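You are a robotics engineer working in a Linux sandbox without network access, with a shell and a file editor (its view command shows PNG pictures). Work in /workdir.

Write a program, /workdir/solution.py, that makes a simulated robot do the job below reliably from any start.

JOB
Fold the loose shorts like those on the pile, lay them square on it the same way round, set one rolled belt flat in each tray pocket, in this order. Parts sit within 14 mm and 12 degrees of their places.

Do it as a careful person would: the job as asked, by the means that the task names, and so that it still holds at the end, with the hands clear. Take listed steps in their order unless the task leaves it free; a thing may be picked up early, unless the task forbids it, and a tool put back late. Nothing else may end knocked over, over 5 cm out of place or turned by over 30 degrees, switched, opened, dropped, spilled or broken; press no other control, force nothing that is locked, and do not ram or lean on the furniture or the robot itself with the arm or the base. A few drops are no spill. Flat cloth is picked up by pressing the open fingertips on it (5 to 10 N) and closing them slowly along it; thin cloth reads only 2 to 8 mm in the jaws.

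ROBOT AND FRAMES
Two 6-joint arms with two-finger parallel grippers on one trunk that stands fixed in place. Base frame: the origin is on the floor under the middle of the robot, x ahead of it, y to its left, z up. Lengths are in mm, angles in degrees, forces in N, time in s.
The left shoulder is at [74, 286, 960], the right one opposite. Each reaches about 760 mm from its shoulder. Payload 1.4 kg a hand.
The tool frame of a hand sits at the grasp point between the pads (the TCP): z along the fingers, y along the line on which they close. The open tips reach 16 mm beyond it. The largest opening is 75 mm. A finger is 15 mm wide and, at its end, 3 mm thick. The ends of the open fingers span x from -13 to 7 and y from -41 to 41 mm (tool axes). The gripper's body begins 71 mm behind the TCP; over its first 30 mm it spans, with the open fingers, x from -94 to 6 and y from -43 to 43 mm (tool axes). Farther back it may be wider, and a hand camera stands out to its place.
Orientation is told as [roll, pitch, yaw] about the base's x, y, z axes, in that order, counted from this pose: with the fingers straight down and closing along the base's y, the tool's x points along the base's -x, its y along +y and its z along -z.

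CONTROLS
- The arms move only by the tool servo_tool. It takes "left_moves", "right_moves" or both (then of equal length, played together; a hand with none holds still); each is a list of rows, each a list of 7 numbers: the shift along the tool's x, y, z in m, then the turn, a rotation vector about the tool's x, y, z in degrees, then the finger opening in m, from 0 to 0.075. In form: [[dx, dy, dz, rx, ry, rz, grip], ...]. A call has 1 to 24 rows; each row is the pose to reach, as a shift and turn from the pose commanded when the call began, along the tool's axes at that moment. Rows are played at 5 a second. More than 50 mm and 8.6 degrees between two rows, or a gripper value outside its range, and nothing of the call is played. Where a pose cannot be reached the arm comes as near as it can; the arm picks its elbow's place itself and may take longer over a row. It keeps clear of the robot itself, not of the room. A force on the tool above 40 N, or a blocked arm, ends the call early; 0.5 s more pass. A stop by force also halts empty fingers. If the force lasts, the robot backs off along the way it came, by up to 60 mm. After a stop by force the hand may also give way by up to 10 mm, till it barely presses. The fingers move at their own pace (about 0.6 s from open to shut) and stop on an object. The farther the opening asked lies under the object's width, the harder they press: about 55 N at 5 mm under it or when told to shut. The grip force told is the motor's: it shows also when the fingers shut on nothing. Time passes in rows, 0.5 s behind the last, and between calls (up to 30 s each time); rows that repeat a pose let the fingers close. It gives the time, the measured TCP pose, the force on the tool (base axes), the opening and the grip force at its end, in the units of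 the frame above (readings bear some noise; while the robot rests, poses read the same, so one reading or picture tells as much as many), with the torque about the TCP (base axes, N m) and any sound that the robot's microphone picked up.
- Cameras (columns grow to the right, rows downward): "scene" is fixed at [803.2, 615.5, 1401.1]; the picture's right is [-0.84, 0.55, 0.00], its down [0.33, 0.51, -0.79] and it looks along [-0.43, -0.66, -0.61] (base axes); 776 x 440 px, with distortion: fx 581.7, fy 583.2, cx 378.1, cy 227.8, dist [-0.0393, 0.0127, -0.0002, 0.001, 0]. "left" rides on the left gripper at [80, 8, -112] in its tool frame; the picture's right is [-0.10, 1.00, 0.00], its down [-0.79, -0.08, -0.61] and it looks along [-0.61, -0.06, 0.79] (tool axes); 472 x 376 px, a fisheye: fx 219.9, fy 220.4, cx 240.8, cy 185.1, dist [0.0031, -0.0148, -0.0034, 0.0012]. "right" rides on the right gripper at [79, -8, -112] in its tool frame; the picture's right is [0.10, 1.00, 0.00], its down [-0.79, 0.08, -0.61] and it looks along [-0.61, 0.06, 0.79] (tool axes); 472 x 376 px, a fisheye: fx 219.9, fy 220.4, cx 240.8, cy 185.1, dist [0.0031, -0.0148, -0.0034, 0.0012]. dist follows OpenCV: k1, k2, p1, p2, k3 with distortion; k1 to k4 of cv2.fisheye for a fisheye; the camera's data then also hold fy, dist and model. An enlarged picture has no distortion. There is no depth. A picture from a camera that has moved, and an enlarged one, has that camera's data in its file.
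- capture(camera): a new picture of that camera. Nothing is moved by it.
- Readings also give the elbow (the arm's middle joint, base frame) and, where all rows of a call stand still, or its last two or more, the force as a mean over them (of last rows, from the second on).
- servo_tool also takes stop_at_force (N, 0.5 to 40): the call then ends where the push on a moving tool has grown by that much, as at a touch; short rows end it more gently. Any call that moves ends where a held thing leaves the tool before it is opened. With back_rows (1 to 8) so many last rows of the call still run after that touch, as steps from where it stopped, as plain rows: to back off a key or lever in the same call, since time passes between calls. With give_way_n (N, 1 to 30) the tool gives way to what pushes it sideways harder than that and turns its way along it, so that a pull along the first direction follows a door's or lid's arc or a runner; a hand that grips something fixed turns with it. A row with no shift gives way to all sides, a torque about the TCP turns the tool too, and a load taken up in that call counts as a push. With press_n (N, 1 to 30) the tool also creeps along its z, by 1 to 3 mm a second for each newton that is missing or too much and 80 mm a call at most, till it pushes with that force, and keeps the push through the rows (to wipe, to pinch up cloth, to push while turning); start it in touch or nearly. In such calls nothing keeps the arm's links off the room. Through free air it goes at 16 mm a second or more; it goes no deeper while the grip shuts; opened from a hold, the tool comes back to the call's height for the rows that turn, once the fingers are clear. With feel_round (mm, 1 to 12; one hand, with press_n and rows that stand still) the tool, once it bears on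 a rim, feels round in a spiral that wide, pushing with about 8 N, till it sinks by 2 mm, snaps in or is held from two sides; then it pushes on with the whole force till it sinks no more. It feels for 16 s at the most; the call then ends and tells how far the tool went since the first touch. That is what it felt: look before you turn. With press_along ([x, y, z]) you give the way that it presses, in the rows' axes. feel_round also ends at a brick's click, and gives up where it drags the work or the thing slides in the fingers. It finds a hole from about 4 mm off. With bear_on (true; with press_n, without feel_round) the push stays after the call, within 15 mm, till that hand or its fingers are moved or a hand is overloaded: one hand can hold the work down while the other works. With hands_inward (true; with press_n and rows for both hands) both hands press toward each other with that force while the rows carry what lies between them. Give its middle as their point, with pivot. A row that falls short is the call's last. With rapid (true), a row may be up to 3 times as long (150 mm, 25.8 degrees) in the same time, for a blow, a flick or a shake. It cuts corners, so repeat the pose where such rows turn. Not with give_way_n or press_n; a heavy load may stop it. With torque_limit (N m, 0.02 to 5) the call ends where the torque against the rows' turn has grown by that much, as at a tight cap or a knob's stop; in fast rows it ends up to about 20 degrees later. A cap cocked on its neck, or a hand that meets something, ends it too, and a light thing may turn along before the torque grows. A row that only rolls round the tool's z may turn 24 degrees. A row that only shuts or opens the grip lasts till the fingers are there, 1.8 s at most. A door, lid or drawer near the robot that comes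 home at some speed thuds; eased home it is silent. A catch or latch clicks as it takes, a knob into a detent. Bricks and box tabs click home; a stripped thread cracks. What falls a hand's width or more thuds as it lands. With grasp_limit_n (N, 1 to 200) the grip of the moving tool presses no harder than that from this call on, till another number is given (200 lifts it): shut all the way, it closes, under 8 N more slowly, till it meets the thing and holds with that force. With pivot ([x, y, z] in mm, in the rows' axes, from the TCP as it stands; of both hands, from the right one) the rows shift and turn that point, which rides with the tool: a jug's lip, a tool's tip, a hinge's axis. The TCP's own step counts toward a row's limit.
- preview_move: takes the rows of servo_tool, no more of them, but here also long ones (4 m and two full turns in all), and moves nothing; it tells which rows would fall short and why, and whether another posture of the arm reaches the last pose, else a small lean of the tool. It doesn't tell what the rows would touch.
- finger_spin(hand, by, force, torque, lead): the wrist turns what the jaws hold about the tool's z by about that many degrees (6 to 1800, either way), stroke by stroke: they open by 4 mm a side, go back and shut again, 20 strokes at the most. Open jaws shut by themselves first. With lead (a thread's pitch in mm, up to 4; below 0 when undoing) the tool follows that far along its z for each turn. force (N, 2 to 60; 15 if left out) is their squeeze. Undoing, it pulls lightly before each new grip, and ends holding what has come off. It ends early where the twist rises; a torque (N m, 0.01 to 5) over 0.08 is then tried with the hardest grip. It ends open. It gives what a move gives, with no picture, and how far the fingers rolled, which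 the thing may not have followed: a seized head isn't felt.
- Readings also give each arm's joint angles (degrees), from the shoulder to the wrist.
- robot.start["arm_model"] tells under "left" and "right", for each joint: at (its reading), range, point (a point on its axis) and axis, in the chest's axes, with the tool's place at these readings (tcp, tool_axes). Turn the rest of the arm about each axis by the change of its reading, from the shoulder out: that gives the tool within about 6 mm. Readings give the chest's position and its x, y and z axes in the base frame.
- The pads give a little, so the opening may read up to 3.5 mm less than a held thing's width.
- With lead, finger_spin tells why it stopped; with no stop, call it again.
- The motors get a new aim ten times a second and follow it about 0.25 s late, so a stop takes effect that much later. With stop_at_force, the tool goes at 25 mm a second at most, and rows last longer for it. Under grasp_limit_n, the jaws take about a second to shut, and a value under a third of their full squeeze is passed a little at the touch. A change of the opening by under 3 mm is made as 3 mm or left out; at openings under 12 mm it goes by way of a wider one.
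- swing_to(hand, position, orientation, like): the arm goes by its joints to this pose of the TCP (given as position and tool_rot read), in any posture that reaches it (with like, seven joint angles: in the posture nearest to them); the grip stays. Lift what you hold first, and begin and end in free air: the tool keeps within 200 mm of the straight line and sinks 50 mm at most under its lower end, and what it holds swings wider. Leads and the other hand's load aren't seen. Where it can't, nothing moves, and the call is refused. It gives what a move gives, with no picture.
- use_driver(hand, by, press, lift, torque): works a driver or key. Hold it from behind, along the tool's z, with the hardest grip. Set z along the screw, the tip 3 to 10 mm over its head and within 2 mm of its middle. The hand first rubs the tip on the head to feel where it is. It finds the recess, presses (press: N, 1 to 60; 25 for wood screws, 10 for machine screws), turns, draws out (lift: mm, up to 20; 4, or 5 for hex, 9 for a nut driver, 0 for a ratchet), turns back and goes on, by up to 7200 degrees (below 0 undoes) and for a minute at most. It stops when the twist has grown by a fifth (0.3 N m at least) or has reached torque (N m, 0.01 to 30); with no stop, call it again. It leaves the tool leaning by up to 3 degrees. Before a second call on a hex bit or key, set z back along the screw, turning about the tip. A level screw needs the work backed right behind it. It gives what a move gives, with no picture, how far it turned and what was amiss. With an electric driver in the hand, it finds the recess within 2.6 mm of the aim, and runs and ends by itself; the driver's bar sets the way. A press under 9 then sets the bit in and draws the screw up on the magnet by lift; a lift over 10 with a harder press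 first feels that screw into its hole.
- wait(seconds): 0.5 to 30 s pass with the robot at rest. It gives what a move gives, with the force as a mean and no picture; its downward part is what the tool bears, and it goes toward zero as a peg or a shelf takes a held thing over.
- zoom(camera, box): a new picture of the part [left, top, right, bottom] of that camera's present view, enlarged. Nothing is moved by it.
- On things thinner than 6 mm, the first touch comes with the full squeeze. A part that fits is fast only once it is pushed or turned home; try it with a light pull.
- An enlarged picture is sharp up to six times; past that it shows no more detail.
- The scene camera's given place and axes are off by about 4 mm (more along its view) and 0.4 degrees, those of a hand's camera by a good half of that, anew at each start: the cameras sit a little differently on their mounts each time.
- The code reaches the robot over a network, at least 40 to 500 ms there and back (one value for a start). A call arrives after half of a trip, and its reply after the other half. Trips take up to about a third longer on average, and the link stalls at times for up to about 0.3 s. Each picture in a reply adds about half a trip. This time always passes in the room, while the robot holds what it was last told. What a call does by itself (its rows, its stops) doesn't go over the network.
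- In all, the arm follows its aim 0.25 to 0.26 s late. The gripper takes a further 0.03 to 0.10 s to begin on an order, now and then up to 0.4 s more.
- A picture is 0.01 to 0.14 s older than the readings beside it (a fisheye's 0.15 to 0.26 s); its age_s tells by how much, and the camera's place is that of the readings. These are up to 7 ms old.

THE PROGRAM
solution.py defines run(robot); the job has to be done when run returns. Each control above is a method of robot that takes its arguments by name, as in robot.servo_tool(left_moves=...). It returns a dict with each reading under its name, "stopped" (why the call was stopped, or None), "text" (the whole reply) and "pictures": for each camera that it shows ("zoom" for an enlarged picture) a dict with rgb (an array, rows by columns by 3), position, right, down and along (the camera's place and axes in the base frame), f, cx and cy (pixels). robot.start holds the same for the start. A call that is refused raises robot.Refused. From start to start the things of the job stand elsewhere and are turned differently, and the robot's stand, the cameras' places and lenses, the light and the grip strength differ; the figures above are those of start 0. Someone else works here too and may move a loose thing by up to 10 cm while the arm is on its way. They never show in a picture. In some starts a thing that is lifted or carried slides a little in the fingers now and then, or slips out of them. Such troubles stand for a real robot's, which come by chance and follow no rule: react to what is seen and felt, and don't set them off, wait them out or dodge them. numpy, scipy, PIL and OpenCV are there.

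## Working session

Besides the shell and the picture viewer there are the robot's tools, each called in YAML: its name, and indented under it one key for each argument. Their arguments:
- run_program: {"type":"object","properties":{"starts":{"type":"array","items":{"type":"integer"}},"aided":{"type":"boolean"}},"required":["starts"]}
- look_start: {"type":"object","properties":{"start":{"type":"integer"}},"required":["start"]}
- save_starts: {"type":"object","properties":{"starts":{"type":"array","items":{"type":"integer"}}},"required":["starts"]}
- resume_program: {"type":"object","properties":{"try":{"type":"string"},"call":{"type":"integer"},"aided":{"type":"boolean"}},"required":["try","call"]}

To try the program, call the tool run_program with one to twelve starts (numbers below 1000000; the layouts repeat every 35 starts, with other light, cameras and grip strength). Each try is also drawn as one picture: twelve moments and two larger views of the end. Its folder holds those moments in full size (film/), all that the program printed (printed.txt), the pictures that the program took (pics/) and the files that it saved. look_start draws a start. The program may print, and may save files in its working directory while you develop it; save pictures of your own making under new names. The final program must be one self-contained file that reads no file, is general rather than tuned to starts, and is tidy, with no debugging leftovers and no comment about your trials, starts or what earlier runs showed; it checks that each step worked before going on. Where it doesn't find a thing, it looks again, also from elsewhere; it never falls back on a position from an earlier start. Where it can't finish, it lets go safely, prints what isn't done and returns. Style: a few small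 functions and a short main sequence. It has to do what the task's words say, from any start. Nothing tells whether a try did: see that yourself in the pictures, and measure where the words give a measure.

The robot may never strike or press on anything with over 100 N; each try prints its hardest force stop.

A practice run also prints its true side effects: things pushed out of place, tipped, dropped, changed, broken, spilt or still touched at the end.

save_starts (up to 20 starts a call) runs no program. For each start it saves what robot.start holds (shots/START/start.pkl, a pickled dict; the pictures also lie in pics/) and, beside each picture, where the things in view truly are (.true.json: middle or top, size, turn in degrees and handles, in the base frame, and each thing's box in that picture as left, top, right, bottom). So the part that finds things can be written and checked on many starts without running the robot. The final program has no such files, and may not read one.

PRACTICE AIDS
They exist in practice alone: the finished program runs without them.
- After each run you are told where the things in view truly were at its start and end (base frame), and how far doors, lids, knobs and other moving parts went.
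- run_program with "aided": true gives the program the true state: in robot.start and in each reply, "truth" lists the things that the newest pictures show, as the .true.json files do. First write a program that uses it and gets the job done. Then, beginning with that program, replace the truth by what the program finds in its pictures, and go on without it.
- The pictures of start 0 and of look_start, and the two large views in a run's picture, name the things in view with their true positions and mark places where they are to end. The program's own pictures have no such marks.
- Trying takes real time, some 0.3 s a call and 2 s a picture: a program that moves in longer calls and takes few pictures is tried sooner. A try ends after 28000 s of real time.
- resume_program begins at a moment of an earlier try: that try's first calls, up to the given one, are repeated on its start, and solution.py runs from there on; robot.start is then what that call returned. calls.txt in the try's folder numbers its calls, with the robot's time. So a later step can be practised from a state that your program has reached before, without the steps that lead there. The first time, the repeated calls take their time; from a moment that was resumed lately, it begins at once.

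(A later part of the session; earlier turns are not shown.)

run_program:
  starts: [297,300,301,303,304,305,307,308,309,311,312,314]

```text
start 297: the program ran to its end; ended at 608 s after 474 calls; force stops 0; side effects: none; picture: runs/106_start297/film.png
truly, at the start (base frame, mm): blue work shorts middle [416.0, 258.0, 773.0], its own corners (two of the hem, then the upper outer ends) [[371.0, 276.0, 741.0], [363.0, 162.0, 741.0], [468.0, 134.0, 747.0], [510.0, 252.0, 742.0]], the middle of its top edge [434.0, 182.0, 741.0], 18% lying open; orange tray middle [724.0, -49.0, 751.0], turned 15.0 degrees; rolled belt middle [321.0, 72.0, 758.0], turned -80.0 degrees; rolled belt middle [312.0, -195.0, 758.0], turned 72.0 degrees; rolled belt middle [543.0, -31.0, 758.0], turned -60.0 degrees; rolled belt middle [416.0, -244.0, 758.0], turned 104.0 degrees; clip body middle [320.0, -360.0, 759.0], turned -86.0 degrees; clip body middle [405.0, -364.0, 759.0], turned -97.0 degrees; clip body middle [490.0, -368.0, 759.0], turned -81.0 degrees; lot tag middle [565.0, -360.0, 759.0], turned -82.0 degrees
truly, at the end (base frame, mm): blue work shorts middle [445.0, 137.0, 745.0], its own corners (two of the hem, then the upper outer ends) [[215.0, 406.0, 746.0], [229.0, -125.0, 746.0], [683.0, -31.0, 742.0], [673.0, 306.0, 748.0]], the middle of its top edge [659.0, 136.0, 741.0], 87% lying open; orange tray middle [724.0, -63.0, 753.0], turned 16.0 degrees; rolled belt middle [772.0, -89.0, 763.0], turned -115.0 degrees; rolled belt middle [703.0, -109.0, 763.0], turned 68.0 degrees; rolled belt middle [754.0, -16.0, 765.0], turned -63.0 degrees; rolled belt middle [679.0, -36.0, 765.0], turned 122.0 degrees; clip body middle [405.0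, -364.0, 759.0], turned -97.0 degrees; clip body middle [320.0, -360.0, 759.0], turned -86.0 degrees; clip body middle [490.0, -368.0, 759.0], turned -81.0 degrees; looped wire rope middle [330.0, -665.0, 759.0], turned -90.0 degrees; lot tag middle [565.0, -360.0, 759.0], turned -82.0 degrees; rope rest middle [330.0, -650.0, 747.0], turned -90.0 degrees
Not done: folding and stacking the shorts (the shorts slipped out of the fingers).

start 300: the program ran to its end; ended at 677 s after 531 calls; force stops 0; side effects: none; picture: runs/106_start300/film.png
truly, at the start (base frame, mm): blue work shorts middle [395.0, 304.0, 773.0], its own corners (two of the hem, then the upper outer ends) [[351.0, 324.0, 741.0], [338.0, 211.0, 741.0], [442.0, 178.0, 747.0], [489.0, 294.0, 742.0]], the middle of its top edge [410.0, 228.0, 741.0], 18% lying open; orange tray middle [659.0, -167.0, 751.0], turned 42.0 degrees; rolled belt middle [368.0, -118.0, 758.0], turned -26.0 degrees; rolled belt middle [354.0, 42.0, 758.0], turned 5.0 degrees; rolled belt middle [479.0, -50.0, 758.0], turned 61.0 degrees; rolled belt middle [502.0, -238.0, 758.0], turned -80.0 degrees; clip body middle [320.0, -360.0, 759.0], turned -86.0 degrees; clip body middle [405.0, -364.0, 759.0], turned -97.0 degrees; clip body middle [490.0, -368.0, 759.0], turned -81.0 degrees; lot tag middle [565.0, -360.0, 759.0], turned -82.0 degrees
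truly, at the end (base frame, mm): blue work shorts middle [529.0, 675.0, 784.0], its own corners (two of the hem, then the upper outer ends) [[580.0, 504.0, 774.0], [523.0, 493.0, 785.0], [650.0, 608.0, 802.0], [622.0, 593.0, 777.0]], the middle of its top edge [693.0, 762.0, 774.0], 31% lying open; orange tray middle [655.0, -168.0, 751.0], turned 42.0 degrees; rolled belt middle [600.0, -167.0, 762.0], turned -43.0 degrees; rolled belt middle [655.0, -117.0, 762.0], turned -35.0 degrees; rolled belt middle [704.0, -168.0, 762.0], turned 42.0 degrees; rolled belt middle [649.0, -220.0, 762.0], turned -81.0 degrees; clip body middle [320.0, -360.0, 759.0], turned -86.0 degrees; clip body middle [405.0, -364.0, 759.0], turned -97.0 degrees; clip body middle [490.0, -368.0, 759.0], turned -81.0 degrees; looped wire rope middle [330.0, -665.0, 759.0], turned -90.0 degrees; rope rest middle [330.0, -650.0, 747.0], turned -90.0 degrees; lot tag middle [565.0, -360.0, 759.0], turned -82.0 degrees; folded work shorts middle [526.0, 652.0, 764.0], turned -108.0 degrees; folded work shorts middle [526.0, 653.0, 748.0], turned -111.0 degrees

start 301: the program ran to its end; ended at 830 s after 582 calls; force stops 0; side effects: none; picture: runs/106_start301/film.png
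truly, at the start (base frame, mm): blue work shorts middle [585.0, 247.0, 773.0], its own corners (two of the hem, then the upper outer ends) [[537.0, 251.0, 741.0], [563.0, 140.0, 741.0], [672.0, 145.0, 747.0], [676.0, 270.0, 742.0]], the middle of its top edge [625.0, 180.0, 741.0], 18% lying open; orange tray middle [646.0, -152.0, 751.0], turned -175.0 degrees; rolled belt middle [499.0, 32.0, 758.0], turned -143.0 degrees; rolled belt middle [377.0, -104.0, 758.0], turned -85.0 degrees; rolled belt middle [593.0, -330.0, 758.0], turned 21.0 degrees; rolled belt middle [389.0, -337.0, 758.0], turned -75.0 degrees; clip body middle [370.0, -410.0, 759.0], turned -86.0 degrees; clip body middle [455.0, -414.0, 759.0], turned -97.0 degrees; clip body middle [540.0, -418.0, 759.0], turned -81.0 degrees
truly, at the end (base frame, mm): blue work shorts middle [500.0, 603.0, 784.0], its own corners (two of the hem, then the upper outer ends) [[623.0, 470.0, 780.0], [597.0, 438.0, 773.0], [608.0, 594.0, 828.0], [618.0, 587.0, 777.0]], the middle of its top edge [615.0, 742.0, 779.0], 30% lying open; orange tray middle [652.0, -150.0, 751.0], turned -175.0 degrees; rolled belt middle [690.0, -183.0, 762.0], turned -170.0 degrees; rolled belt middle [612.0, -115.0, 762.0], turned -100.0 degrees; rolled belt middle [684.0, -113.0, 762.0], turned 42.0 degrees; rolled belt middle [616.0, -190.0, 762.0], turned -71.0 degrees; clip body middle [370.0, -410.0, 759.0], turned -86.0 degrees; clip body middle [455.0, -414.0, 759.0], turned -97.0 degrees; clip body middle [540.0, -418.0, 759.0], turned -81.0 degrees; folded work shorts middle [511.0, 585.0, 764.0], turned -80.0 degrees; folded work shorts middle [507.0, 577.0, 748.0], turned -83.0 degrees; looped wire rope middle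 [380.0, -715.0, 759.0], turned -90.0 degrees; lot tag middle [615.0, -410.0, 759.0], turned -82.0 degrees; rope rest middle [380.0, -700.0, 747.0], turned -90.0 degrees

start 303: the program ran to its end; ended at 702 s after 489 calls; force stops 0; side effects: none; picture: runs/106_start303/film.png
truly, at the start (base frame, mm): blue work shorts middle [461.0, 229.0, 773.0], its own corners (two of the hem, then the upper outer ends) [[415.0, 243.0, 741.0], [417.0, 129.0, 741.0], [525.0, 111.0, 747.0], [555.0, 233.0, 742.0]], the middle of its top edge [486.0, 156.0, 741.0], 18% lying open; orange tray middle [632.0, -178.0, 751.0], turned 131.0 degrees; rolled belt middle [388.0, 63.0, 758.0], turned -10.0 degrees; rolled belt middle [355.0, -198.0, 758.0], turned 166.0 degrees; rolled belt middle [414.0, -71.0, 758.0], turned 4.0 degrees; rolled belt middle [459.0, -311.0, 758.0], turned 125.0 degrees; clip body middle [370.0, -410.0, 759.0], turned -86.0 degrees; clip body middle [455.0, -414.0, 759.0], turned -97.0 degrees; looped wire rope middle [380.0, -715.0, 759.0], turned -90.0 degrees; rope rest middle [380.0, -700.0, 747.0], turned -90.0 degrees; clip body middle [540.0, -418.0, 759.0], turned -81.0 degrees
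truly, at the end (base frame, mm): blue work shorts middle [526.0, 576.0, 783.0], its own corners (two of the hem, then the upper outer ends) [[607.0, 421.0, 786.0], [571.0, 398.0, 781.0], [650.0, 527.0, 813.0], [660.0, 506.0, 794.0]], the middle of its top edge [685.0, 680.0, 774.0], 30% lying open; orange tray middle [630.0, -178.0, 751.0], turned 131.0 degrees; rolled belt middle [679.0, -181.0, 762.0], turned -43.0 degrees; rolled belt middle [579.0, -176.0, 762.0], turned 160.0 degrees; rolled belt middle [627.0, -126.0, 762.0], turned -12.0 degrees; rolled belt middle [621.0, -233.0, 762.0], turned 133.0 degrees; clip body middle [370.0, -410.0, 759.0], turned -86.0 degrees; clip body middle [455.0, -414.0, 759.0], turned -97.0 degrees; clip body middle [540.0, -418.0, 759.0], turned -81.0 degrees; looped wire rope middle [380.0, -715.0, 759.0], turned -90.0 degrees; folded work shorts middle [549.0, 561.0, 764.0], turned -91.0 degrees; lot tag middle [615.0, -410.0, 759.0], turned -82.0 degrees; folded work shorts middle [541.0, 549.0, 748.0], turned -93.0 degrees; rope rest middle [380.0, -700.0, 747.0], turned -90.0 degrees

start 304: the program ran to its end; ended at 723 s after 523 calls; force stops 0; side effects: none; picture: runs/106_start304/film.png
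truly, at the start (base frame, mm): blue work shorts middle [399.0, 269.0, 773.0], its own corners (two of the hem, then the upper outer ends) [[353.0, 285.0, 741.0], [352.0, 170.0, 741.0], [459.0, 149.0, 747.0], [493.0, 270.0, 742.0]], the middle of its top edge [421.0, 195.0, 741.0], 18% lying open; orange tray middle [601.0, 13.0, 751.0], turned 62.0 degrees; rolled belt middle [312.0, 94.0, 758.0], turned -58.0 degrees; rolled belt middle [395.0, -290.0, 758.0], turned -19.0 degrees; rolled belt middle [464.0, -196.0, 758.0], turned 99.0 degrees; rolled belt middle [337.0, -72.0, 758.0], turned 54.0 degrees; clip body middle [320.0, -360.0, 759.0], turned -86.0 degrees; clip body middle [405.0, -364.0, 759.0], turned -97.0 degrees; clip body middle [490.0, -368.0, 759.0], turned -81.0 degrees; lot tag middle [565.0, -360.0, 759.0], turned -82.0 degrees
truly, at the end (base frame, mm): blue work shorts middle [520.0, 637.0, 783.0], its own corners (two of the hem, then the upper outer ends) [[618.0, 496.0, 776.0], [600.0, 472.0, 779.0], [648.0, 597.0, 813.0], [672.0, 632.0, 796.0]], the middle of its top edge [638.0, 779.0, 783.0], 31% lying open; orange tray middle [604.0, 7.0, 751.0], turned 61.0 degrees; rolled belt middle [651.0, 19.0, 762.0], turned -90.0 degrees; rolled belt middle [553.0, -8.0, 762.0], turned 7.0 degrees; rolled belt middle [589.0, 57.0, 762.0], turned 116.0 degrees; rolled belt middle [620.0, -44.0, 762.0], turned 35.0 degrees; clip body middle [320.0, -360.0, 759.0], turned -86.0 degrees; clip body middle [405.0, -364.0, 759.0], turned -97.0 degrees; clip body middle [490.0, -368.0, 759.0], turned -81.0 degrees; looped wire rope middle [330.0, -665.0, 759.0], turned -90.0 degrees; lot tag middle [565.0, -360.0, 759.0], turned -82.0 degrees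; rope rest middle [330.0, -650.0, 747.0], turned -90.0 degrees; folded work shorts middle [544.0, 622.0, 764.0], turned -78.0 degrees; folded work shorts middle [542.0, 615.0, 748.0], turned -81.0 degrees

start 305: the program ran to its end; ended at 810 s after 565 calls; force stops 0; side effects: none; picture: runs/106_start305/film.png
truly, at the start (base frame, mm): blue work shorts middle [535.0, 323.0, 773.0], its own corners (two of the hem, then the upper outer ends) [[487.0, 321.0, 741.0], [529.0, 214.0, 741.0], [636.0, 234.0, 747.0], [622.0, 359.0, 742.0]], the middle of its top edge [584.0, 263.0, 741.0], 18% lying open; orange tray middle [678.0, -60.0, 751.0], turned 129.0 degrees; rolled belt middle [428.0, 27.0, 758.0], turned -6.0 degrees; rolled belt middle [312.0, -273.0, 758.0], turned 7.0 degrees; rolled belt middle [330.0, -106.0, 758.0], turned -79.0 degrees; rolled belt middle [495.0, -82.0, 758.0], turned 103.0 degrees; clip body middle [320.0, -360.0, 759.0], turned -86.0 degrees; clip body middle [405.0, -364.0, 759.0], turned -97.0 degrees
truly, at the end (base frame, mm): blue work shorts middle [505.0, 690.0, 783.0], its own corners (two of the hem, then the upper outer ends) [[569.0, 531.0, 788.0], [542.0, 514.0, 787.0], [633.0, 644.0, 807.0], [643.0, 636.0, 788.0]], the middle of its top edge [656.0, 803.0, 786.0], 30% lying open; orange tray middle [674.0, -64.0, 751.0], turned 128.0 degrees; rolled belt middle [722.0, -73.0, 762.0], turned -35.0 degrees; rolled belt middle [621.0, -56.0, 762.0], turned 22.0 degrees; rolled belt middle [665.0, -113.0, 762.0], turned -99.0 degrees; rolled belt middle [676.0, -13.0, 762.0], turned 100.0 degrees; clip body middle [320.0, -360.0, 759.0], turned -86.0 degrees; clip body middle [405.0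, -364.0, 759.0], turned -97.0 degrees; clip body middle [490.0, -368.0, 759.0], turned -81.0 degrees; looped wire rope middle [330.0, -665.0, 759.0], turned -90.0 degrees; rope rest middle [330.0, -650.0, 747.0], turned -90.0 degrees; lot tag middle [565.0, -360.0, 759.0], turned -82.0 degrees; folded work shorts middle [522.0, 664.0, 764.0], turned -96.0 degrees; folded work shorts middle [514.0, 659.0, 748.0], turned -99.0 degrees

start 307: the program ran to its end; ended at 739 s after 568 calls; force stops 0; side effects: none; picture: runs/106_start307/film.png
truly, at the start (base frame, mm): blue work shorts middle [439.0, 445.0, 773.0], its own corners (two of the hem, then the upper outer ends) [[391.0, 454.0, 741.0], [406.0, 340.0, 741.0], [515.0, 334.0, 747.0], [532.0, 458.0, 742.0]], the middle of its top edge [471.0, 374.0, 741.0], 18% lying open; orange tray middle [638.0, -7.0, 751.0], turned -34.0 degrees; rolled belt middle [449.0, 199.0, 758.0], turned -86.0 degrees; rolled belt middle [281.0, -120.0, 758.0], turned 133.0 degrees; rolled belt middle [395.0, 19.0, 758.0], turned -23.0 degrees; rolled belt middle [283.0, -32.0, 758.0], turned -89.0 degrees; looped wire rope middle [280.0, -515.0, 759.0], turned -90.0 degrees; rope rest middle [280.0, -500.0, 747.0], turned -90.0 degrees; clip body middle [270.0, -210.0, 759.0], turned -86.0 degrees; clip body middle [355.0, -214.0, 759.0], turned -97.0 degrees; clip body middle [440.0, -218.0, 759.0], turned -81.0 degrees; lot tag middle [515.0, -210.0, 759.0], turned -82.0 degrees; leaflet middle [689.0, -500.0, 873.0], turned -90.0 degrees; clip saddle middle [275.0, -780.0, 744.0], turned -96.0 degrees; clip saddle middle [360.0, -780.0, 744.0], turned -85.0 degrees
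truly, at the end (base frame, mm): blue work shorts middle [464.0, 876.0, 784.0], its own corners (two of the hem, then the upper outer ends) [[550.0, 725.0, 796.0], [497.0, 694.0, 786.0], [611.0, 845.0, 798.0], [584.0, 836.0, 774.0]], the middle of its top edge [594.0, 1014.0, 761.0], 31% lying open; orange tray middle [635.0, -10.0, 751.0], turned -35.0 degrees; rolled belt middle [682.0, 2.0, 762.0], turned -114.0 degrees; rolled belt middle [588.0, -15.0, 762.0], turned 132.0 degrees; rolled belt middle [626.0, 43.0, 762.0], turned -42.0 degrees; rolled belt middle [644.0, -59.0, 762.0], turned -120.0 degrees; looped wire rope middle [280.0, -515.0, 759.0], turned -90.0 degrees; rope rest middle [280.0, -500.0, 747.0], turned -90.0 degrees; clip body middle [355.0, -214.0, 759.0], turned -97.0 degrees; clip body middle [440.0, -218.0, 759.0], turned -81.0 degrees; clip body middle [270.0, -210.0, 759.0], turned -86.0 degrees; leaflet middle [695.0, -512.0, 873.0], turned -92.0 degrees; lot tag middle [515.0, -210.0, 759.0], turned -82.0 degrees

start 308: the program ran to its end; ended at 821 s after 542 calls; force stops 0; side effects: none; picture: runs/106_start308/film.png
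truly, at the start (base frame, mm): blue work shorts middle [367.0, 330.0, 773.0], its own corners (two of the hem, then the upper outer ends) [[319.0, 330.0, 741.0], [355.0, 221.0, 741.0], [462.0, 235.0, 747.0], [456.0, 361.0, 742.0]], the middle of its top edge [412.0, 267.0, 741.0], 18% lying open; orange tray middle [556.0, 72.0, 751.0], turned 130.0 degrees; rolled belt middle [382.0, 168.0, 758.0], turned -103.0 degrees; rolled belt middle [331.0, -210.0, 758.0], turned -50.0 degrees; rolled belt middle [300.0, 7.0, 758.0], turned -62.0 degrees; rolled belt middle [399.0, 31.0, 758.0], turned -167.0 degrees; clip body middle [270.0, -310.0, 759.0], turned -86.0 degrees; clip body middle [355.0, -314.0, 759.0], turned -97.0 degrees; clip body middle [440.0, -318.0, 759.0], turned -81.0 degrees; lot tag middle [515.0, -310.0, 759.0], turned -82.0 degrees
truly, at the end (base frame, mm): blue work shorts middle [466.0, 692.0, 784.0], its own corners (two of the hem, then the upper outer ends) [[534.0, 532.0, 781.0], [476.0, 520.0, 782.0], [606.0, 640.0, 811.0], [609.0, 624.0, 793.0]], the middle of its top edge [629.0, 805.0, 775.0], 32% lying open; orange tray middle [559.0, 77.0, 751.0], turned 129.0 degrees; rolled belt middle [605.0, 68.0, 762.0], turned -117.0 degrees; rolled belt middle [506.0, 79.0, 762.0], turned -30.0 degrees; rolled belt middle [551.0, 22.0, 762.0], turned -83.0 degrees; rolled belt middle [561.0, 124.0, 762.0], turned -174.0 degrees; clip body middle [355.0, -314.0, 759.0], turned -97.0 degrees; clip body middle [440.0, -318.0, 759.0], turned -81.0 degrees; looped wire rope middle [280.0, -615.0, 759.0], turned -90.0 degrees; clip body middle [270.0, -310.0, 759.0], turned -86.0 degrees; lot tag middle [515.0, -310.0, 759.0], turned -82.0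 degrees; rope rest middle [280.0, -600.0, 747.0], turned -90.0 degrees; folded work shorts middle [476.0, 664.0, 764.0], turned -96.0 degrees; leaflet middle [689.0, -600.0, 873.0], turned -90.0 degrees

start 309: the program ran to its end; ended at 706 s after 555 calls; force stops 0; side effects: none; picture: runs/106_start309/film.png
truly, at the start (base frame, mm): blue work shorts middle [398.0, 303.0, 773.0], its own corners (two of the hem, then the upper outer ends) [[350.0, 300.0, 741.0], [393.0, 194.0, 741.0], [499.0, 215.0, 747.0], [485.0, 340.0, 742.0]], the middle of its top edge [447.0, 243.0, 741.0], 18% lying open; orange tray middle [592.0, -219.0, 751.0], turned 131.0 degrees; rolled belt middle [396.0, 69.0, 758.0], turned 76.0 degrees; rolled belt middle [380.0, -262.0, 758.0], turned -166.0 degrees; rolled belt middle [316.0, -114.0, 758.0], turned -81.0 degrees; rolled belt middle [512.0, -6.0, 758.0], turned 97.0 degrees; clip body middle [320.0, -360.0, 759.0], turned -86.0 degrees; looped wire rope middle [330.0, -665.0, 759.0], turned -90.0 degrees; clip body middle [405.0, -364.0, 759.0], turned -97.0 degrees; rope rest middle [330.0, -650.0, 747.0], turned -90.0 degrees; clip body middle [490.0, -368.0, 759.0], turned -81.0 degrees; lot tag middle [565.0, -360.0, 759.0], turned -82.0 degrees
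truly, at the end (base frame, mm): blue work shorts middle [531.0, 645.0, 783.0], its own corners (two of the hem, then the upper outer ends) [[584.0, 477.0, 791.0], [547.0, 463.0, 783.0], [659.0, 597.0, 803.0], [664.0, 576.0, 796.0]], the middle of its top edge [690.0, 753.0, 774.0], 31% lying open; orange tray middle [593.0, -219.0, 751.0], turned 132.0 degrees; rolled belt middle [595.0, -166.0, 762.0], turned 41.0 degrees; rolled belt middle [538.0, -216.0, 762.0], turned -176.0 degrees; rolled belt middle [589.0, -270.0, 762.0], turned -127.0 degrees; rolled belt middle [643.0, -222.0, 762.0], turned 73.0 degrees; clip body middle [320.0, -360.0, 759.0], turned -86.0 degrees; clip body middle [405.0, -364.0, 759.0], turned -97.0 degrees; clip body middle [490.0, -368.0, 759.0], turned -81.0 degrees; looped wire rope middle [330.0, -665.0, 759.0], turned -90.0 degrees; lot tag middle [565.0, -360.0, 759.0], turned -82.0 degrees; rope rest middle [330.0, -650.0, 747.0], turned -90.0 degrees; folded work shorts middle [540.0, 618.0, 764.0], turned -100.0 degrees

start 311: the program ran to its end; ended at 704 s after 524 calls; force stops 0; side effects: none; picture: runs/106_start311/film.png
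truly, at the start (base frame, mm): blue work shorts middle [517.0, 449.0, 773.0], its own corners (two of the hem, then the upper outer ends) [[476.0, 476.0, 741.0], [446.0, 365.0, 741.0], [545.0, 318.0, 747.0], [608.0, 427.0, 742.0]], the middle of its top edge [520.0, 372.0, 741.0], 18% lying open; orange tray middle [565.0, 185.0, 751.0], turned -83.0 degrees; rolled belt middle [392.0, 267.0, 758.0], turned -95.0 degrees; rolled belt middle [324.0, -1.0, 758.0], turned 100.0 degrees; rolled belt middle [356.0, 89.0, 758.0], turned -64.0 degrees; rolled belt middle [379.0, -128.0, 758.0], turned 81.0 degrees; clip body middle [320.0, -210.0, 759.0], turned -86.0 degrees; clip body middle [405.0, -214.0, 759.0], turned -97.0 degrees; clip body middle [490.0, -218.0, 759.0], turned -81.0 degrees; lot tag middle [565.0, -210.0, 759.0], turned -82.0 degrees
truly, at the end (base frame, mm): blue work shorts middle [490.0, 797.0, 784.0], its own corners (two of the hem, then the upper outer ends) [[543.0, 646.0, 806.0], [538.0, 618.0, 782.0], [620.0, 737.0, 813.0], [590.0, 751.0, 777.0]], the middle of its top edge [637.0, 910.0, 776.0], 29% lying open; orange tray middle [564.0, 195.0, 751.0], turned -80.0 degrees; rolled belt middle [595.0, 241.0, 762.0], turned -94.0 degrees; rolled belt middle [610.0, 169.0, 762.0], turned 101.0 degrees; rolled belt middle [523.0, 232.0, 762.0], turned -57.0 degrees; rolled belt middle [534.0, 158.0, 762.0], turned 107.0 degrees; looped wire rope middle [330.0, -515.0, 759.0], turned -90.0 degrees; rope rest middle [330.0, -500.0, 747.0], turned -90.0 degrees; clip body middle [405.0, -214.0, 759.0], turned -97.0 degrees; clip body middle [320.0, -210.0, 759.0], turned -86.0 degrees; clip body middle [490.0, -218.0, 759.0], turned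 -81.0 degrees

start 312: the program ran to its end; ended at 870 s after 552 calls; force stops 0; side effects: none; picture: runs/106_start312/film.png
truly, at the start (base frame, mm): blue work shorts middle [541.0, 312.0, 773.0], its own corners (two of the hem, then the upper outer ends) [[497.0, 331.0, 741.0], [486.0, 217.0, 741.0], [590.0, 187.0, 747.0], [635.0, 304.0, 742.0]], the middle of its top edge [557.0, 236.0, 741.0], 18% lying open; orange tray middle [609.0, 56.0, 751.0], turned -57.0 degrees; rolled belt middle [388.0, -31.0, 758.0], turned -26.0 degrees; rolled belt middle [322.0, -139.0, 758.0], turned 160.0 degrees; rolled belt middle [574.0, -252.0, 758.0], turned -96.0 degrees; rolled belt middle [500.0, -153.0, 758.0], turned -117.0 degrees; clip body middle [320.0, -360.0, 759.0], turned -86.0 degrees; clip body middle [405.0, -364.0, 759.0], turned -97.0 degrees; looped wire rope middle [330.0, -665.0, 759.0], turned -90.0 degrees; rope rest middle [330.0, -650.0, 747.0], turned -90.0 degrees; clip body middle [490.0, -368.0, 759.0], turned -81.0 degrees; lot tag middle [565.0, -360.0, 759.0], turned -82.0 degrees
truly, at the end (base frame, mm): blue work shorts middle [518.0, 688.0, 784.0], its own corners (two of the hem, then the upper outer ends) [[453.0, 614.0, 796.0], [492.0, 530.0, 783.0], [640.0, 627.0, 802.0], [690.0, 611.0, 752.0]], the middle of its top edge [709.0, 778.0, 785.0], 32% lying open; orange tray middle [610.0, 55.0, 751.0], turned -58.0 degrees; rolled belt middle [658.0, 41.0, 762.0], turned -37.0 degrees; rolled belt middle [598.0, 3.0, 762.0], turned 156.0 degrees; rolled belt middle [558.0, 65.0, 762.0], turned -68.0 degrees; rolled belt middle [621.0, 104.0, 762.0], turned -95.0 degrees; clip body middle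 [405.0, -364.0, 759.0], turned -97.0 degrees; clip body middle [320.0, -360.0, 759.0], turned -86.0 degrees; clip body middle [490.0, -368.0, 759.0], turned -81.0 degrees; looped wire rope middle [330.0, -665.0, 759.0], turned -90.0 degrees; lot tag middle [565.0, -360.0, 759.0], turned -82.0 degrees; rope rest middle [330.0, -650.0, 747.0], turned -90.0 degrees; folded work shorts middle [535.0, 675.0, 764.0], turned -107.0 degrees

start 314: the program ran to its end; ended at 774 s after 516 calls; force stops 0; side effects: none; picture: runs/106_start314/film.png
truly, at the start (base frame, mm): blue work shorts middle [348.0, 417.0, 773.0], its own corners (two of the hem, then the upper outer ends) [[300.0, 415.0, 741.0], [342.0, 308.0, 741.0], [449.0, 329.0, 747.0], [435.0, 453.0, 742.0]], the middle of its top edge [397.0, 357.0, 741.0], 18% lying open; orange tray middle [597.0, -38.0, 751.0], turned 92.0 degrees; rolled belt middle [507.0, 123.0, 758.0], turned -3.0 degrees; rolled belt middle [272.0, -118.0, 758.0], turned -91.0 degrees; rolled belt middle [387.0, -27.0, 758.0], turned -105.0 degrees; rolled belt middle [356.0, 198.0, 758.0], turned 155.0 degrees; clip body middle [270.0, -210.0, 759.0], turned -86.0 degrees; clip body middle [355.0, -214.0, 759.0], turned -97.0 degrees; clip body middle [440.0, -218.0, 759.0], turned -81.0 degrees; lot tag middle [515.0, -210.0, 759.0], turned -82.0 degrees
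truly, at the end (base frame, mm): blue work shorts middle [432.0, 905.0, 784.0], its own corners (two of the hem, then the upper outer ends) [[532.0, 762.0, 785.0], [491.0, 740.0, 784.0], [564.0, 903.0, 825.0], [552.0, 884.0, 774.0]], the middle of its top edge [559.0, 1051.0, 777.0], 31% lying open; orange tray middle [600.0, -35.0, 751.0], turned 93.0 degrees; rolled belt middle [638.0, 7.0, 762.0], turned -23.0 degrees; rolled belt middle [566.0, -72.0, 762.0], turned -108.0 degrees; rolled belt middle [563.0, 1.0, 762.0], turned -114.0 degrees; rolled belt middle [642.0, -70.0, 762.0], turned 117.0 degrees; looped wire rope middle [280.0, -515.0, 759.0], turned -90.0 degrees; rope rest middle [280.0, -500.0, 747.0], turned -90.0 degrees; clip body middle [355.0, -214.0, 759.0], turned -97.0 degrees; clip body middle [440.0, -218.0, 759.0], turned -81.0 degrees; leaflet middle [689.0, -500.0, 873.0], turned -90.0 degrees; clip body middle [270.0, -210.0, 759.0], turned -86.0 degrees; lot tag middle [515.0, -210.0, 759.0], turned -82.0 degrees
```

```bash
cd /workdir; python3 fe.py 106 300,301,303,304,305,307; cp v/a.png v/b.png; python3 fe.py 106 308,309,311,312,314; ls runs/106_start297/pics | tail -60 | tr '\n' ' '; cat src/d_cloth.py
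```

```text
300 pile [531. 661.] -17.8 [271. 312.] result [ 3. -3.] 3.0 [ 3. 12.]
301 pile [518. 588.] 10.4 [279. 308.] result [-3. -5.] 0.1 [-14.   9.]
303 pile [556. 579.] -1.0 [296. 306.] result [-9. -6.] -1.3 [-1.  8.]
304 pile [552. 632.] 11.6 [277. 300.] result [-9. -2.] -3.0 [ 8. 14.]
305 pile [523. 671.] -5.8 [273. 308.] result [-5.  2.] 1.1 [ 3. 12.]
307 pile [481. 839.] -2.7 [261. 295.] result [-7.  8.] 2.4 [ 9. 11.]
308 pile [498. 683.] -5.8 [280. 319.] result [-1.  1.] 1.5 [12.  7.]
309 pile [550. 636.] -9.1 [292. 316.] result [-5.  2.] 1.4 [-4. 19.]
311 pile [485. 780.] -10.6 [274. 305.] result [ 3. -1.] 3.4 [10.  2.]
312 pile [536. 684.] -17.4 [275. 307.] result [ 1. -1.] -1.2 [32. 15.]
314 pile [443. 869.] 0.3 [257. 295.] result [5. 8.] 4.8 [23. 12.]
322_right.json 322_right.png 325_right.json 325_right.png 341_right.json 341_right.png 344_right.json 344_right.png 348_right.json 348_right.png 351_right.json 351_right.png 364_right.json 364_right.png 368_right.json 368_right.png 371_right.json 371_right.png 387_right.json 387_right.png 390_right.json 390_right.png 393_right.json 393_right.png 408_right.json 408_right.png 411_right.json 411_right.png 414_right.json 414_right.png 431_right.json 431_right.png 434_right.json 434_right.png 437_right.json 437_right.png 452_right.json 452_right.png 455_right.json 455_right.png 458_right.json 458_right.png 461_right.json 461_right.png 477_right.json 477_right.png 480_right.json 480_right.png 483_right.json 483_right.png 497_right.json 497_right.png 500_right.json 500_right.png 503_right.json 503_right.png 515_right.json 515_right.png 518_right.json 518_right.png # ---------------------------------------------------------------- cloth in pictures

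SIGHT = np.array([-0.61, 0.0, 0.79])  # where a hand's camera looks, in the tool frame
WAIST = 364  # between the hands when they hold the waist's corners
PILE_TOP = TABLE + 32
SKEW = 9
TRIES = 3


def overlook(rig, hand, point, distance):
    """A picture of a point from as nearly straight above as the arm gets."""
    for tilt in range(0, 75, 5):
        rotation = tool(hand.bearing(point), tilt, 105 * hand.side)
        ray = spin(28 * np.cross(UP, rotation @ SIGHT) / np.hypot(*(rotation @ SIGHT)[:2])) @ rotation @ SIGHT
        pose = point - distance * ray - rotation @ CAMERA, rotation
        if hand.shortfall(*pose) < 3 and hand.stretch(*pose) < 7:
            break
    rig.move({hand: (hand.lifted(), None, 0)})
    rig.swing(hand, hand.posture(*pose))
    rig.move({hand: pose})
    return rig.look(hand)


def pieces(mask):
    """Outlines of the pieces of cloth in a mask, from right to left."""
    count, labels = cv2.connectedComponents(opened(mask, 20).astype(np.uint8))
    gaps = np.array([BENCH.clearance(labels != i) for i in range(1, count)])
    masks = [mask & (gap == gaps.min(0)) & (gap < 60) for gap in gaps]
    found = [BENCH.points(outline) for own in masks for outline in outlines(own, 5000)]
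    return sorted(found, key=lambda outline: outline[:, 1].mean())


def middle_of(outline):
    moments = cv2.moments(outline.astype(np.float32))
    return at(np.array([moments['m10'], moments['m01']]) / moments['m00'])


def corner(outline, heading):
    """The point of an outline that lies farthest along a heading."""
    return at(outline[(outline @ way(heading)[:2]).argmax()])


def other_corner(outline, tip):
    """The outermost corner on the right that lies a waist's width from the tip, or None."""
    before, after = (np.roll(outline, steps, axis=0) - outline for steps in (-10, 10))
    angles = (heading_of(after.T) - heading_of(before.T)) % 360
    outward = wrap(heading_of((outline - tip[:2]).T) - heading_of(middle_of(outline) - tip))
    likely = (angles < 135) & (outline[:, 1] < tip[1] - 100) & (abs(apart(outline.T, tip) - WAIST + 15) < 45)
    return at(outline[likely][(angles - 5 * outward)[likely].argmin()]) if likely.any() else None


def rim(outline, point, heading):
    """Where the line from a point along a heading leaves the outline."""
    along, across = ((outline - point[:2]) @ turn('z', heading)[:2, :2]).T
    return at(point) + along[abs(across) < abs(across).min() + 5].max() * way(heading)


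def crotch_of(outline):
    """The bottom of the outline's deepest notch."""
    cells = BENCH.cells(outline)
    notches = cv2.convexityDefects(cells, cv2.convexHull(cells, returnPoints=False))[:, 0]
    return at(outline[notches[notches[:, 3].argmax(), 2]])


def gap_at(outline, point, heading):
    """Middle and width of the gap between the legs at the point."""
    along, across = ((outline - point[:2]) @ turn('z', heading)[:2, :2]).T
    near = across[abs(along) < 4]
    left, right = near[near > 0].min(initial=100), near[near < 0].max(initial=-100)
    return at(point) + (left + right) / 2 * way(heading + 90), left - right


def outline_in(world, views, middle, z):
    """The outline of the cloth that the views show about the middle."""
    mask = (vote(views, z, is_cloth) > 0.5) & (~world.pile_area | (apart(middle, world.pile) < 100))
    found = [BENCH.points(outline) for outline in outlines(mask, 1500)]
    if not found:
        raise Trouble('the shorts were lost from sight')
    return min(found, key=lambda outline: apart(middle_of(outline), middle))


def sight_shorts(rig, world, middle, z=TABLE + 4):
    """The outline of the shorts lying about the middle, seen from both hands."""
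    rig.move({hand: (at((350, middle[1] + 190 * hand.side), 1010), tool(0, 5), 0) for hand in rig.hands}, hold=1)
    return outline_in(world, [rig.look(hand) for hand in rig.hands], middle, z)


def outline_below(rig, world, middle, z):
    """The outline of the cloth about the middle, seen from above by the left hand."""
    sideways = way(rig.left.bearing(middle) + 90)
    views = [overlook(rig, rig.left, at(middle + s * sideways, z), 350) for s in (-80, 80)]
    return outline_in(world, views, middle, z)


def find_loose_corner(rig, world):
    """The other corner of the waist if it shows on the right, and how far inward it lies uncovered."""
    held = rig.left.pose()[0]
    rig.move({rig.right: (at(held + [-305, -220, 0], 1000), tool(0, 5), 0)}, hold=1)
    outline = outline_in(world, [rig.look(rig.right)], held - [300, 0, 0], TABLE + 5)
    tip = other_corner(outline, held)
    if tip is None:
        return None, 0
    along, across = ((outline - tip[:2]) @ turn('z', heading_of(held - tip))[:2, :2]).T
    return tip, across[abs(along + 22) < 8].min(initial=100)


def find_cloth(rig, world):
    """Find the heap and, to its left, the pile."""
    rig.rest(*rig.hands)
    views = [rig.look()] + [peek(rig, rig.left, at((470, y)), 330) for y in (150, 480, 800)]
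    found = pieces(vote(views, TABLE + 20, is_cloth) > 0.6)
    if len(found) < 2:
        raise Trouble('the shorts and the pile were not both found')
    world.heap, world.pile = middle_of(found[0]), middle_of(found[-1])
    world.pile_area = BENCH.clearance(~BENCH.fill(found[-1])) < 8


def peeping_corner(outline):
    """The tip of a flat corner that peeps out beside a flap on a heap's far side, and its seam's heading; or None."""
    cells, middle, corners = BENCH.cells(outline), middle_of(outline), []
    for *ends, bottom, depth in cv2.convexityDefects(cells, cv2.convexHull(cells, returnPoints=False))[:, 0]:
        flap, tip = sorted(outline[ends], key=lambda end: end[1])
        if depth * BENCH.cell / 256 > 9 and abs(heading_of(tip - middle[:2])) < 55 and apart(tip, outline[bottom]) < 30:
            corners.append((apart(tip, outline[bottom]), at(tip), (heading_of(flap - tip) + 196) % 360))
    return min(corners, key=lambda found: found[0])[1:] if corners else None


def find_tab(rig, world):
    """The corner of the waist that shows in the heap, and the heading of its side seam."""
    rig.rest(rig.left)
    tabs = []
    for offset in ((100, 20, 0), (120, 45, 0), (120, -10, 0), (80, 40, 0), (140, 20, 0)):
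        view = overlook(rig, rig.left, world.heap + offset, 300)
        tab = peeping_corner(outline_in(world, [view], world.heap, TABLE + 3))
        for other in tabs if tab else []:
            if apart(tab[0], other[0]) < 5:
                return (tab[0] + other[0]) / 2, (tab[1] + other[1]) / 2
        tabs += [tab] if tab else []
    raise Trouble('no corner of the waist shows')


# ---------------------------------------------------------------- handling cloth

def holds(hand, least=1, most=20):
    return least < hand.width < most


def check_hold(*hands):
    if not all(map(holds, hands)):
        raise Trouble('the shorts slipped out of the fingers')


def shut(rig, targets, **how):
    """Shut the fingers; cloth that shifts between them may end the first call early."""
    return rig.move(targets, **how) or rig.move(targets, **how)


def pinch(rig, hand, point, rotation, opening):
    """Press the open fingertips on flat cloth and shut them slowly. Tells whether they hold it."""
    position, _ = tips_at(at(point, TABLE + 1), rotation)
    rig.move({hand: (position + 150 * UP, rotation, opening)}, load=0)
    lowered = lower(rig, hand, (position, rotation), fully=False)
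    if lowered and rig.move({hand: (position - 4 * UP, None)}, rows=7, push=7):
        shut(rig, {hand: (None, None, 0)}, rows=7, hold=2, push=7)
    rig.move({hand: (position + 15 * UP, None)}, rows=4)
    hand.trim = np.zeros(3)
    return holds(hand)


def pinch_through(rig, hand, point, rotation, opening, least):
    """Pinch again till the jaws read thick enough to hold all layers."""
    for _ in range(TRIES):
        if pinch(rig, hand, point, rotation, opening) and hand.width > least:
            return
        rig.move({hand: (None, None, 30)}, hold=1)
    raise Trouble('not all layers of the shorts could be pinched')


def reaching(hand, point, heading):
    """The most upright tool, closing across the heading, that reaches a point on the table."""
    rotations = [tool(heading, tilt) for tilt in range(6, 48, 2)]
    beyond = point + 8 * way(hand.bearing(point))
    return next((rotation for rotation in rotations if hand.shortfall(*tips_at(beyond, rotation)) < 1), rotations[-1])


def leaning(hand, point, heading, least):
    """The pose at the point with jaws that close across the heading, leaned outward as far as the reach needs."""
    outward = way(hand.bearing(point))
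    poses = [tips_at(point, spin(np.cross(outward, UP) * lean) @ tool(heading, 0)) for lean in range(least, 86, 5)]
    return next((pose for pose in poses if hand.shortfall(pose[0] + 12 * outward, pose[1]) < 1), poses[-1])


def lean_on(heading, side, bank, tilt):
    """Jaws that close across the heading, banked toward its left (side 1) or right and tilted along it."""
    return turn('z', heading) @ turn('x', side * bank) @ tool(0, tilt)


def edge_poses(edges, inside, height, opening):
    """Targets with each hand's lower fingertip so far inside its edge, given as (point, rotation), and so high."""
    targets = {}
    for hand, (point, rotation) in edges.items():
        down = -np.sign(rotation[2, 1]) * rotation[:, 1]
        inward = -at(down, 0) / np.hypot(*down[:2])
        tip = TIP * rotation[:, 2] + (opening / 2 + 2) * down - 4 * abs(rotation[2, 0]) * UP
        targets[hand] = point + height * UP + inside * inward - tip, rotation, opening
    return targets


def feel_table(rig, hand, pose):
    """Press on downward from the pose till the table bears the fingertip; trim the hand to skim along there."""
    for below in (3, 8, 13, 18):
        rig.move({hand: (pose[0] - below * UP, None)}, rows=2, hold=1, push=3)
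        borne = hand.pose()[0][2] - hand.goal[0][2]
        if borne > -2.5:
            break
    hand.trim[2] += min(borne - below - 2.5, 3)
    rig.move({hand: pose}, rows=2)


def scoop(rig, edges, opening, depth, feeler=None):
    """Slide the lower fingers under the edges and grip. The feeler first finds the table's height by touch."""
    def poses(inside, height, width=opening):
        return edge_poses(edges, inside, height, width)

    if not (rig.move(poses(-22, 90), load=0) and rig.move(poses(-22, 25), hold=1)):
        return
    rig.settle(*edges)
    rig.move(poses(-22, 0), rows=5, hold=1)
    if feeler in edges:
        feel_table(rig, feeler, poses(-22, 0)[feeler])
    for height in (0, 3, 6):  # a fingertip that sticks on the table comes free higher up
        slid = rig.move(poses(depth, height), rows=3 if height else 8, hold=1)
        if slid and all(apart(hand.goal[0], hand.pose()[0]) < 12 for hand in edges):
            break
    shut(rig, poses(depth, 2.5, 0), rows=4, hold=2)
    rig.move(poses(depth - 10, 19, 0), rows=3)
    for hand in edges:
        hand.trim = np.zeros(3)


def withdraw(rig, edges, opening, depth):
    """Lay the edges down again and take the fingers out from under them."""
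    rig.move(edge_poses(edges, depth - 8, 12, 0), rows=3)
    rig.move(edge_poses(edges, depth - 8, 8, opening), rows=3, hold=1)
    rig.move(edge_poses(edges, -35, 15, opening), rows=4)
    rig.move(edge_poses(edges, -35, 130, opening))


# ---------------------------------------------------------------- spreading and folding

def take_corner(rig, world):
    """The left hand takes the heap by the corner of the waist that shows."""
    left = rig.left
    for _ in range(TRIES):
        tip, seam = find_tab(rig, world)
        point = tip + 10 * way(seam) + 7 * way(seam + 90)
        if pinch(rig, left, point, tool(seam - 90, left.tilt_for(point, 16) + 4), 36):
            break
    else:
        raise Trouble('the corner of the waist could not be pinched')
    rig.move({left: (at(tip, 850), tool(seam - 90, 40))}, step=25, load=1)


def draw_out(rig, world, roll=-60):
    """The left hand lifts the shorts till they fall open, and draws them along the table."""
    left, y = rig.left, np.clip(world.waist[1] + 100, 90, 170)

    def poses(stations):
        return {left: [(place, tool(-15, tilt, roll + more)) for place, tilt, more in stations]}

    end = np.array([700, y, 775])
    rig.move(poses([((520, (left.goal[0][1] + y) / 2, 1100), 70, 15), ((450, y, 1420), 105, 10)]), hold=2, load=3.5)
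    check_hold(left)
    rig.move(poses([((330, y, 1290), 85, 5), ((330, y, 1130), 55, 0)]), step=30, load=2.5)
    rig.move(poses([((520, y, 880), 40, 0), (end, left.tilt_for(end), 0)]), step=30, load=0.5)
    check_hold(left)


def catch_corner(rig, world):
    """The right hand pinches the other corner of the waist; if it is covered, the shorts are turned and drawn anew."""
    right = rig.right
    for roll in (-100, -15, -120, 20, -60, -100, -60):
        tip, free = find_loose_corner(rig, world)
        if free < 32:
            rig.rest(right)
            draw_out(rig, world, roll if tip is None else max(roll, -25))
            continue
        edge = heading_of(rig.left.pose()[0] - tip)
        point = tip + 9 * way(edge) + min(10, free - 30) * way(edge + 95)
        if pinch(rig, right, point, tool(edge, right.tilt_for(point, 26) + 4), 36):
            return
        rise(rig, right, 120)
    raise Trouble('the second corner of the waist could not be pinched')


def lay_out(rig, world):
    """Both hands lift the shorts by the waist, draw them forward over the table's edge and let go."""
    far, y = world.waist[:2]

    def poses(hand, stations):
        path = []
        for x, z, tilt in stations:
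            point = np.array([x, y + hand.side * WAIST / 2, z])
            heading = np.clip(hand.bearing(point), -45, 55)
            rotations = [tool(heading, more, max(-90, heading - 90)) for more in range(tilt, 63, 2)]
            path.append((point, next((each for each in rotations if hand.stretch(point, each) < 10), rotations[-1])))
        return path

    back = [(430, 1000, 45), (300, 1225, 62), (215, 1215, 60)]
    forth = [(215, 1180, 57), (far - 260, 990, 35), (far - 30, 790, 35), (far, 762, 35)]
    rig.move({hand: poses(hand, back) for hand in rig.hands}, step=30, hold=3, load=1.8)
    rig.move({hand: poses(hand, forth) for hand in rig.hands}, step=30, hold=1, load=0)
    check_hold(*rig.hands)
    rig.move({hand: (None, None, 25) for hand in rig.hands}, hold=1)
    rig.move({hand: (hand.goal[0] + [5, -4 * hand.side, 90], None) for hand in rig.hands})


def find_spine(rig, world):
    """Where to pinch the waist's middle and the two inseams, a little right of the line between them."""
    outline = sight_shorts(rig, world, world.waist - [230, 0, 0])
    crotch, hips = crotch_of(outline), world.waist - [70, 0, 0]
    if cv2.contourArea(outline.astype(np.float32)) < 185000 or apart(crotch, world.waist - [257, 0, 0]) > 50:
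        raise Trouble('the shorts do not lie flat')
    middle = (rim(outline, hips, 90) + rim(outline, hips, -90)) / 2
    heading = heading_of(middle - crotch)
    gaps = [gap_at(outline, crotch - s * way(heading), heading) for s in range(30, 125, 5)]
    nearest = max(world.edge + 25, 325, middle[1] + 165)
    gap = [gaps[0][0], *(point for point, width in gaps if width < 58 and point[0] > nearest)][-1]
    heading = heading_of(middle - gap)
    rig.rest(rig.right)
    top = rim(outline_in(world, [overlook(rig, rig.left, hips, 300)], hips, TABLE + 4), middle, heading)
    rig.rest(rig.left)
    return top - 24 * way(heading) - 9 * way(heading + 90), gap, heading


def take_spine(rig, world):
    """The right hand draws the legs together and pinches both inseams; the left one pinches the waist's middle."""
    left, right = rig.hands
    top, gap, heading = find_spine(rig, world)
    rotation = reaching(right, gap, heading)
    pinch(rig, right, gap, rotation, 75)
    rig.move({right: (None, None, 30)}, hold=1)
    pinch_through(rig, right, gap - 7 * way(heading + 90), rotation, 72, 2.5)
    rig.move({right: leaning(right, at(gap, TABLE + 22), heading, 50)})
    pinch_through(rig, left, top, reaching(left, top, heading), 65, 4)
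    world.spine = top, gap


def fold_along(rig, world):
    """Lift the shorts by their middle line, so that the halves hang together, and draw them onto the table."""
    span, heading = apart(*world.spine) - 4, 18
    end = at((335 + span * way(heading)[0], world.waist[1] + 205), 0)

    def ends(stations):
        return [(end + top, end - span * way(heading) + gap) for top, gap in stations]

    def paths(pairs):
        left, right = [], []
        for top, gap in pairs:
            gap, along = top + (gap - top) * span / np.linalg.norm(gap - top), heading_of(top - gap)
            left.append(leaning(rig.left, top, along, 25))
            right.append(leaning(rig.right, gap, along, int(np.interp(rig.right.radius(gap), [250, 400], [20, 45]))))
        return {rig.left: left, rig.right: right}

    up = [((-20, -248, 1000), (0, -276, 980)), ((-45, -302, 1120), (-10, -366, 1050))]
    down = [((-45, -302, 1080), (-10, -366, 1000)), ((-35, -302, 1020), (-7, -250, 950)),
            ((-20, -295, 895), (-4, -185, 885)), ((-12, -185, 858), (-3, -110, 825)),
            ((-5, -70, 778), (0, -40, 772)), ((0, 0, 758), (0, 0, 758))]
    up, down = paths([[at(point, 830) for point in world.spine]] + ends(up)), paths(ends(down))
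    rig.move(up, step=30, hold=4, load=1.8)
    rig.move({hand: down[hand][:2] for hand in rig.hands}, step=25, hold=2, load=1)
    rig.move({hand: down[hand][2:] for hand in rig.hands}, step=25, hold=1, load=0)
    check_hold(*rig.hands)
    rig.move({hand: (None, None, 25) for hand in rig.hands}, hold=1)
    rig.move({hand: (hand.goal[0] + [0, 20 * hand.side, 165 + 35 * hand.side], None) for hand in rig.hands})
    world.half = at(end), heading


def take_middle(rig, world):
    """Both hands take the halved shorts by their edges, half way along. One that misses a layer reaches farther."""
    top, heading = world.half
    station = top - 110 * way(heading + 90) - 231 * way(heading)
    heading -= SKEW
    rig.rest(rig.right)
    outline = sight_shorts(rig, world, station, TABLE + 6)
    edges = {hand: (rim(outline, station, heading + 90 * hand.side) + hover * UP,
                    lean_on(heading - yaw, -hand.side, bank, 0))
             for hand, hover, yaw, bank in zip(rig.hands, (1, -1), (-6, 12), (54, 66))}
    for depth, least, most in ((36, 3.3, 7), (43, 3.3, 7), (50, 3.3, 20), (56, 2.4, 20)):
        scoop(rig, edges, 45, depth, feeler=rig.right)
        limits = {rig.left: (least,), rig.right: (least, most)}  # an open edge that reads thick is only bunched up
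        edges = {hand: edges[hand] for hand in edges if not holds(hand, *limits[hand])}
        if not edges:
            return
        withdraw(rig, edges, 45, depth)
    raise Trouble('the halved shorts could not be taken up')


def fold_across(rig, world):
    """Lift the halved shorts by their middle and lay them down again, the waist on top."""
    end = at((390, np.clip(world.pile[1] - 540, min(world.waist[1] - 30, 150), 150)), 0)
    breadth = apart(rig.left.goal[0], rig.right.goal[0]) - 3

    def poses(hand, stations):
        return [(end + [x, (breadth / 2 + out) * hand.side, z], lean_on(hand.side * yaw, -hand.side, bank, tilt))
                for x, out, z, bank, yaw, tilt in stations]

    up = [(100, 0, 900, 65, 15, 0), (230, 0, 1020, 75, 30, 0), (290, 0, 1030, 80, 35, 0)]
    down = [(280, 0, 990, 80, 35, 0), (230, 0, 950, 75, 25, 0), (75, 0, 800, 60, 5, 15),
            (35, 0, 775, 55, 0, 20), (0, 0, 770, 55, 0, 20)]
    away = [(-5, 60, 795, 55, 0, 20), (-5, 80, 850, 55, 0, 20), (-5, 80, 930, 30, 0, 10)]
    rig.move({hand: (at(hand.goal[0], 880), None) for hand in rig.hands}, step=30, load=1)
    rig.move({hand: poses(hand, up) for hand in rig.hands}, step=30, hold=3, load=1.8)
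    rig.move({hand: poses(hand, down) for hand in rig.hands}, step=25, hold=1, load=0)
    check_hold(*rig.hands)
    rig.move({hand: (None, None, 20) for hand in rig.hands}, hold=1)
    rig.move({hand: poses(hand, away) for hand in rig.hands})
    world.packet = at(end + [110, -15, 0])
```

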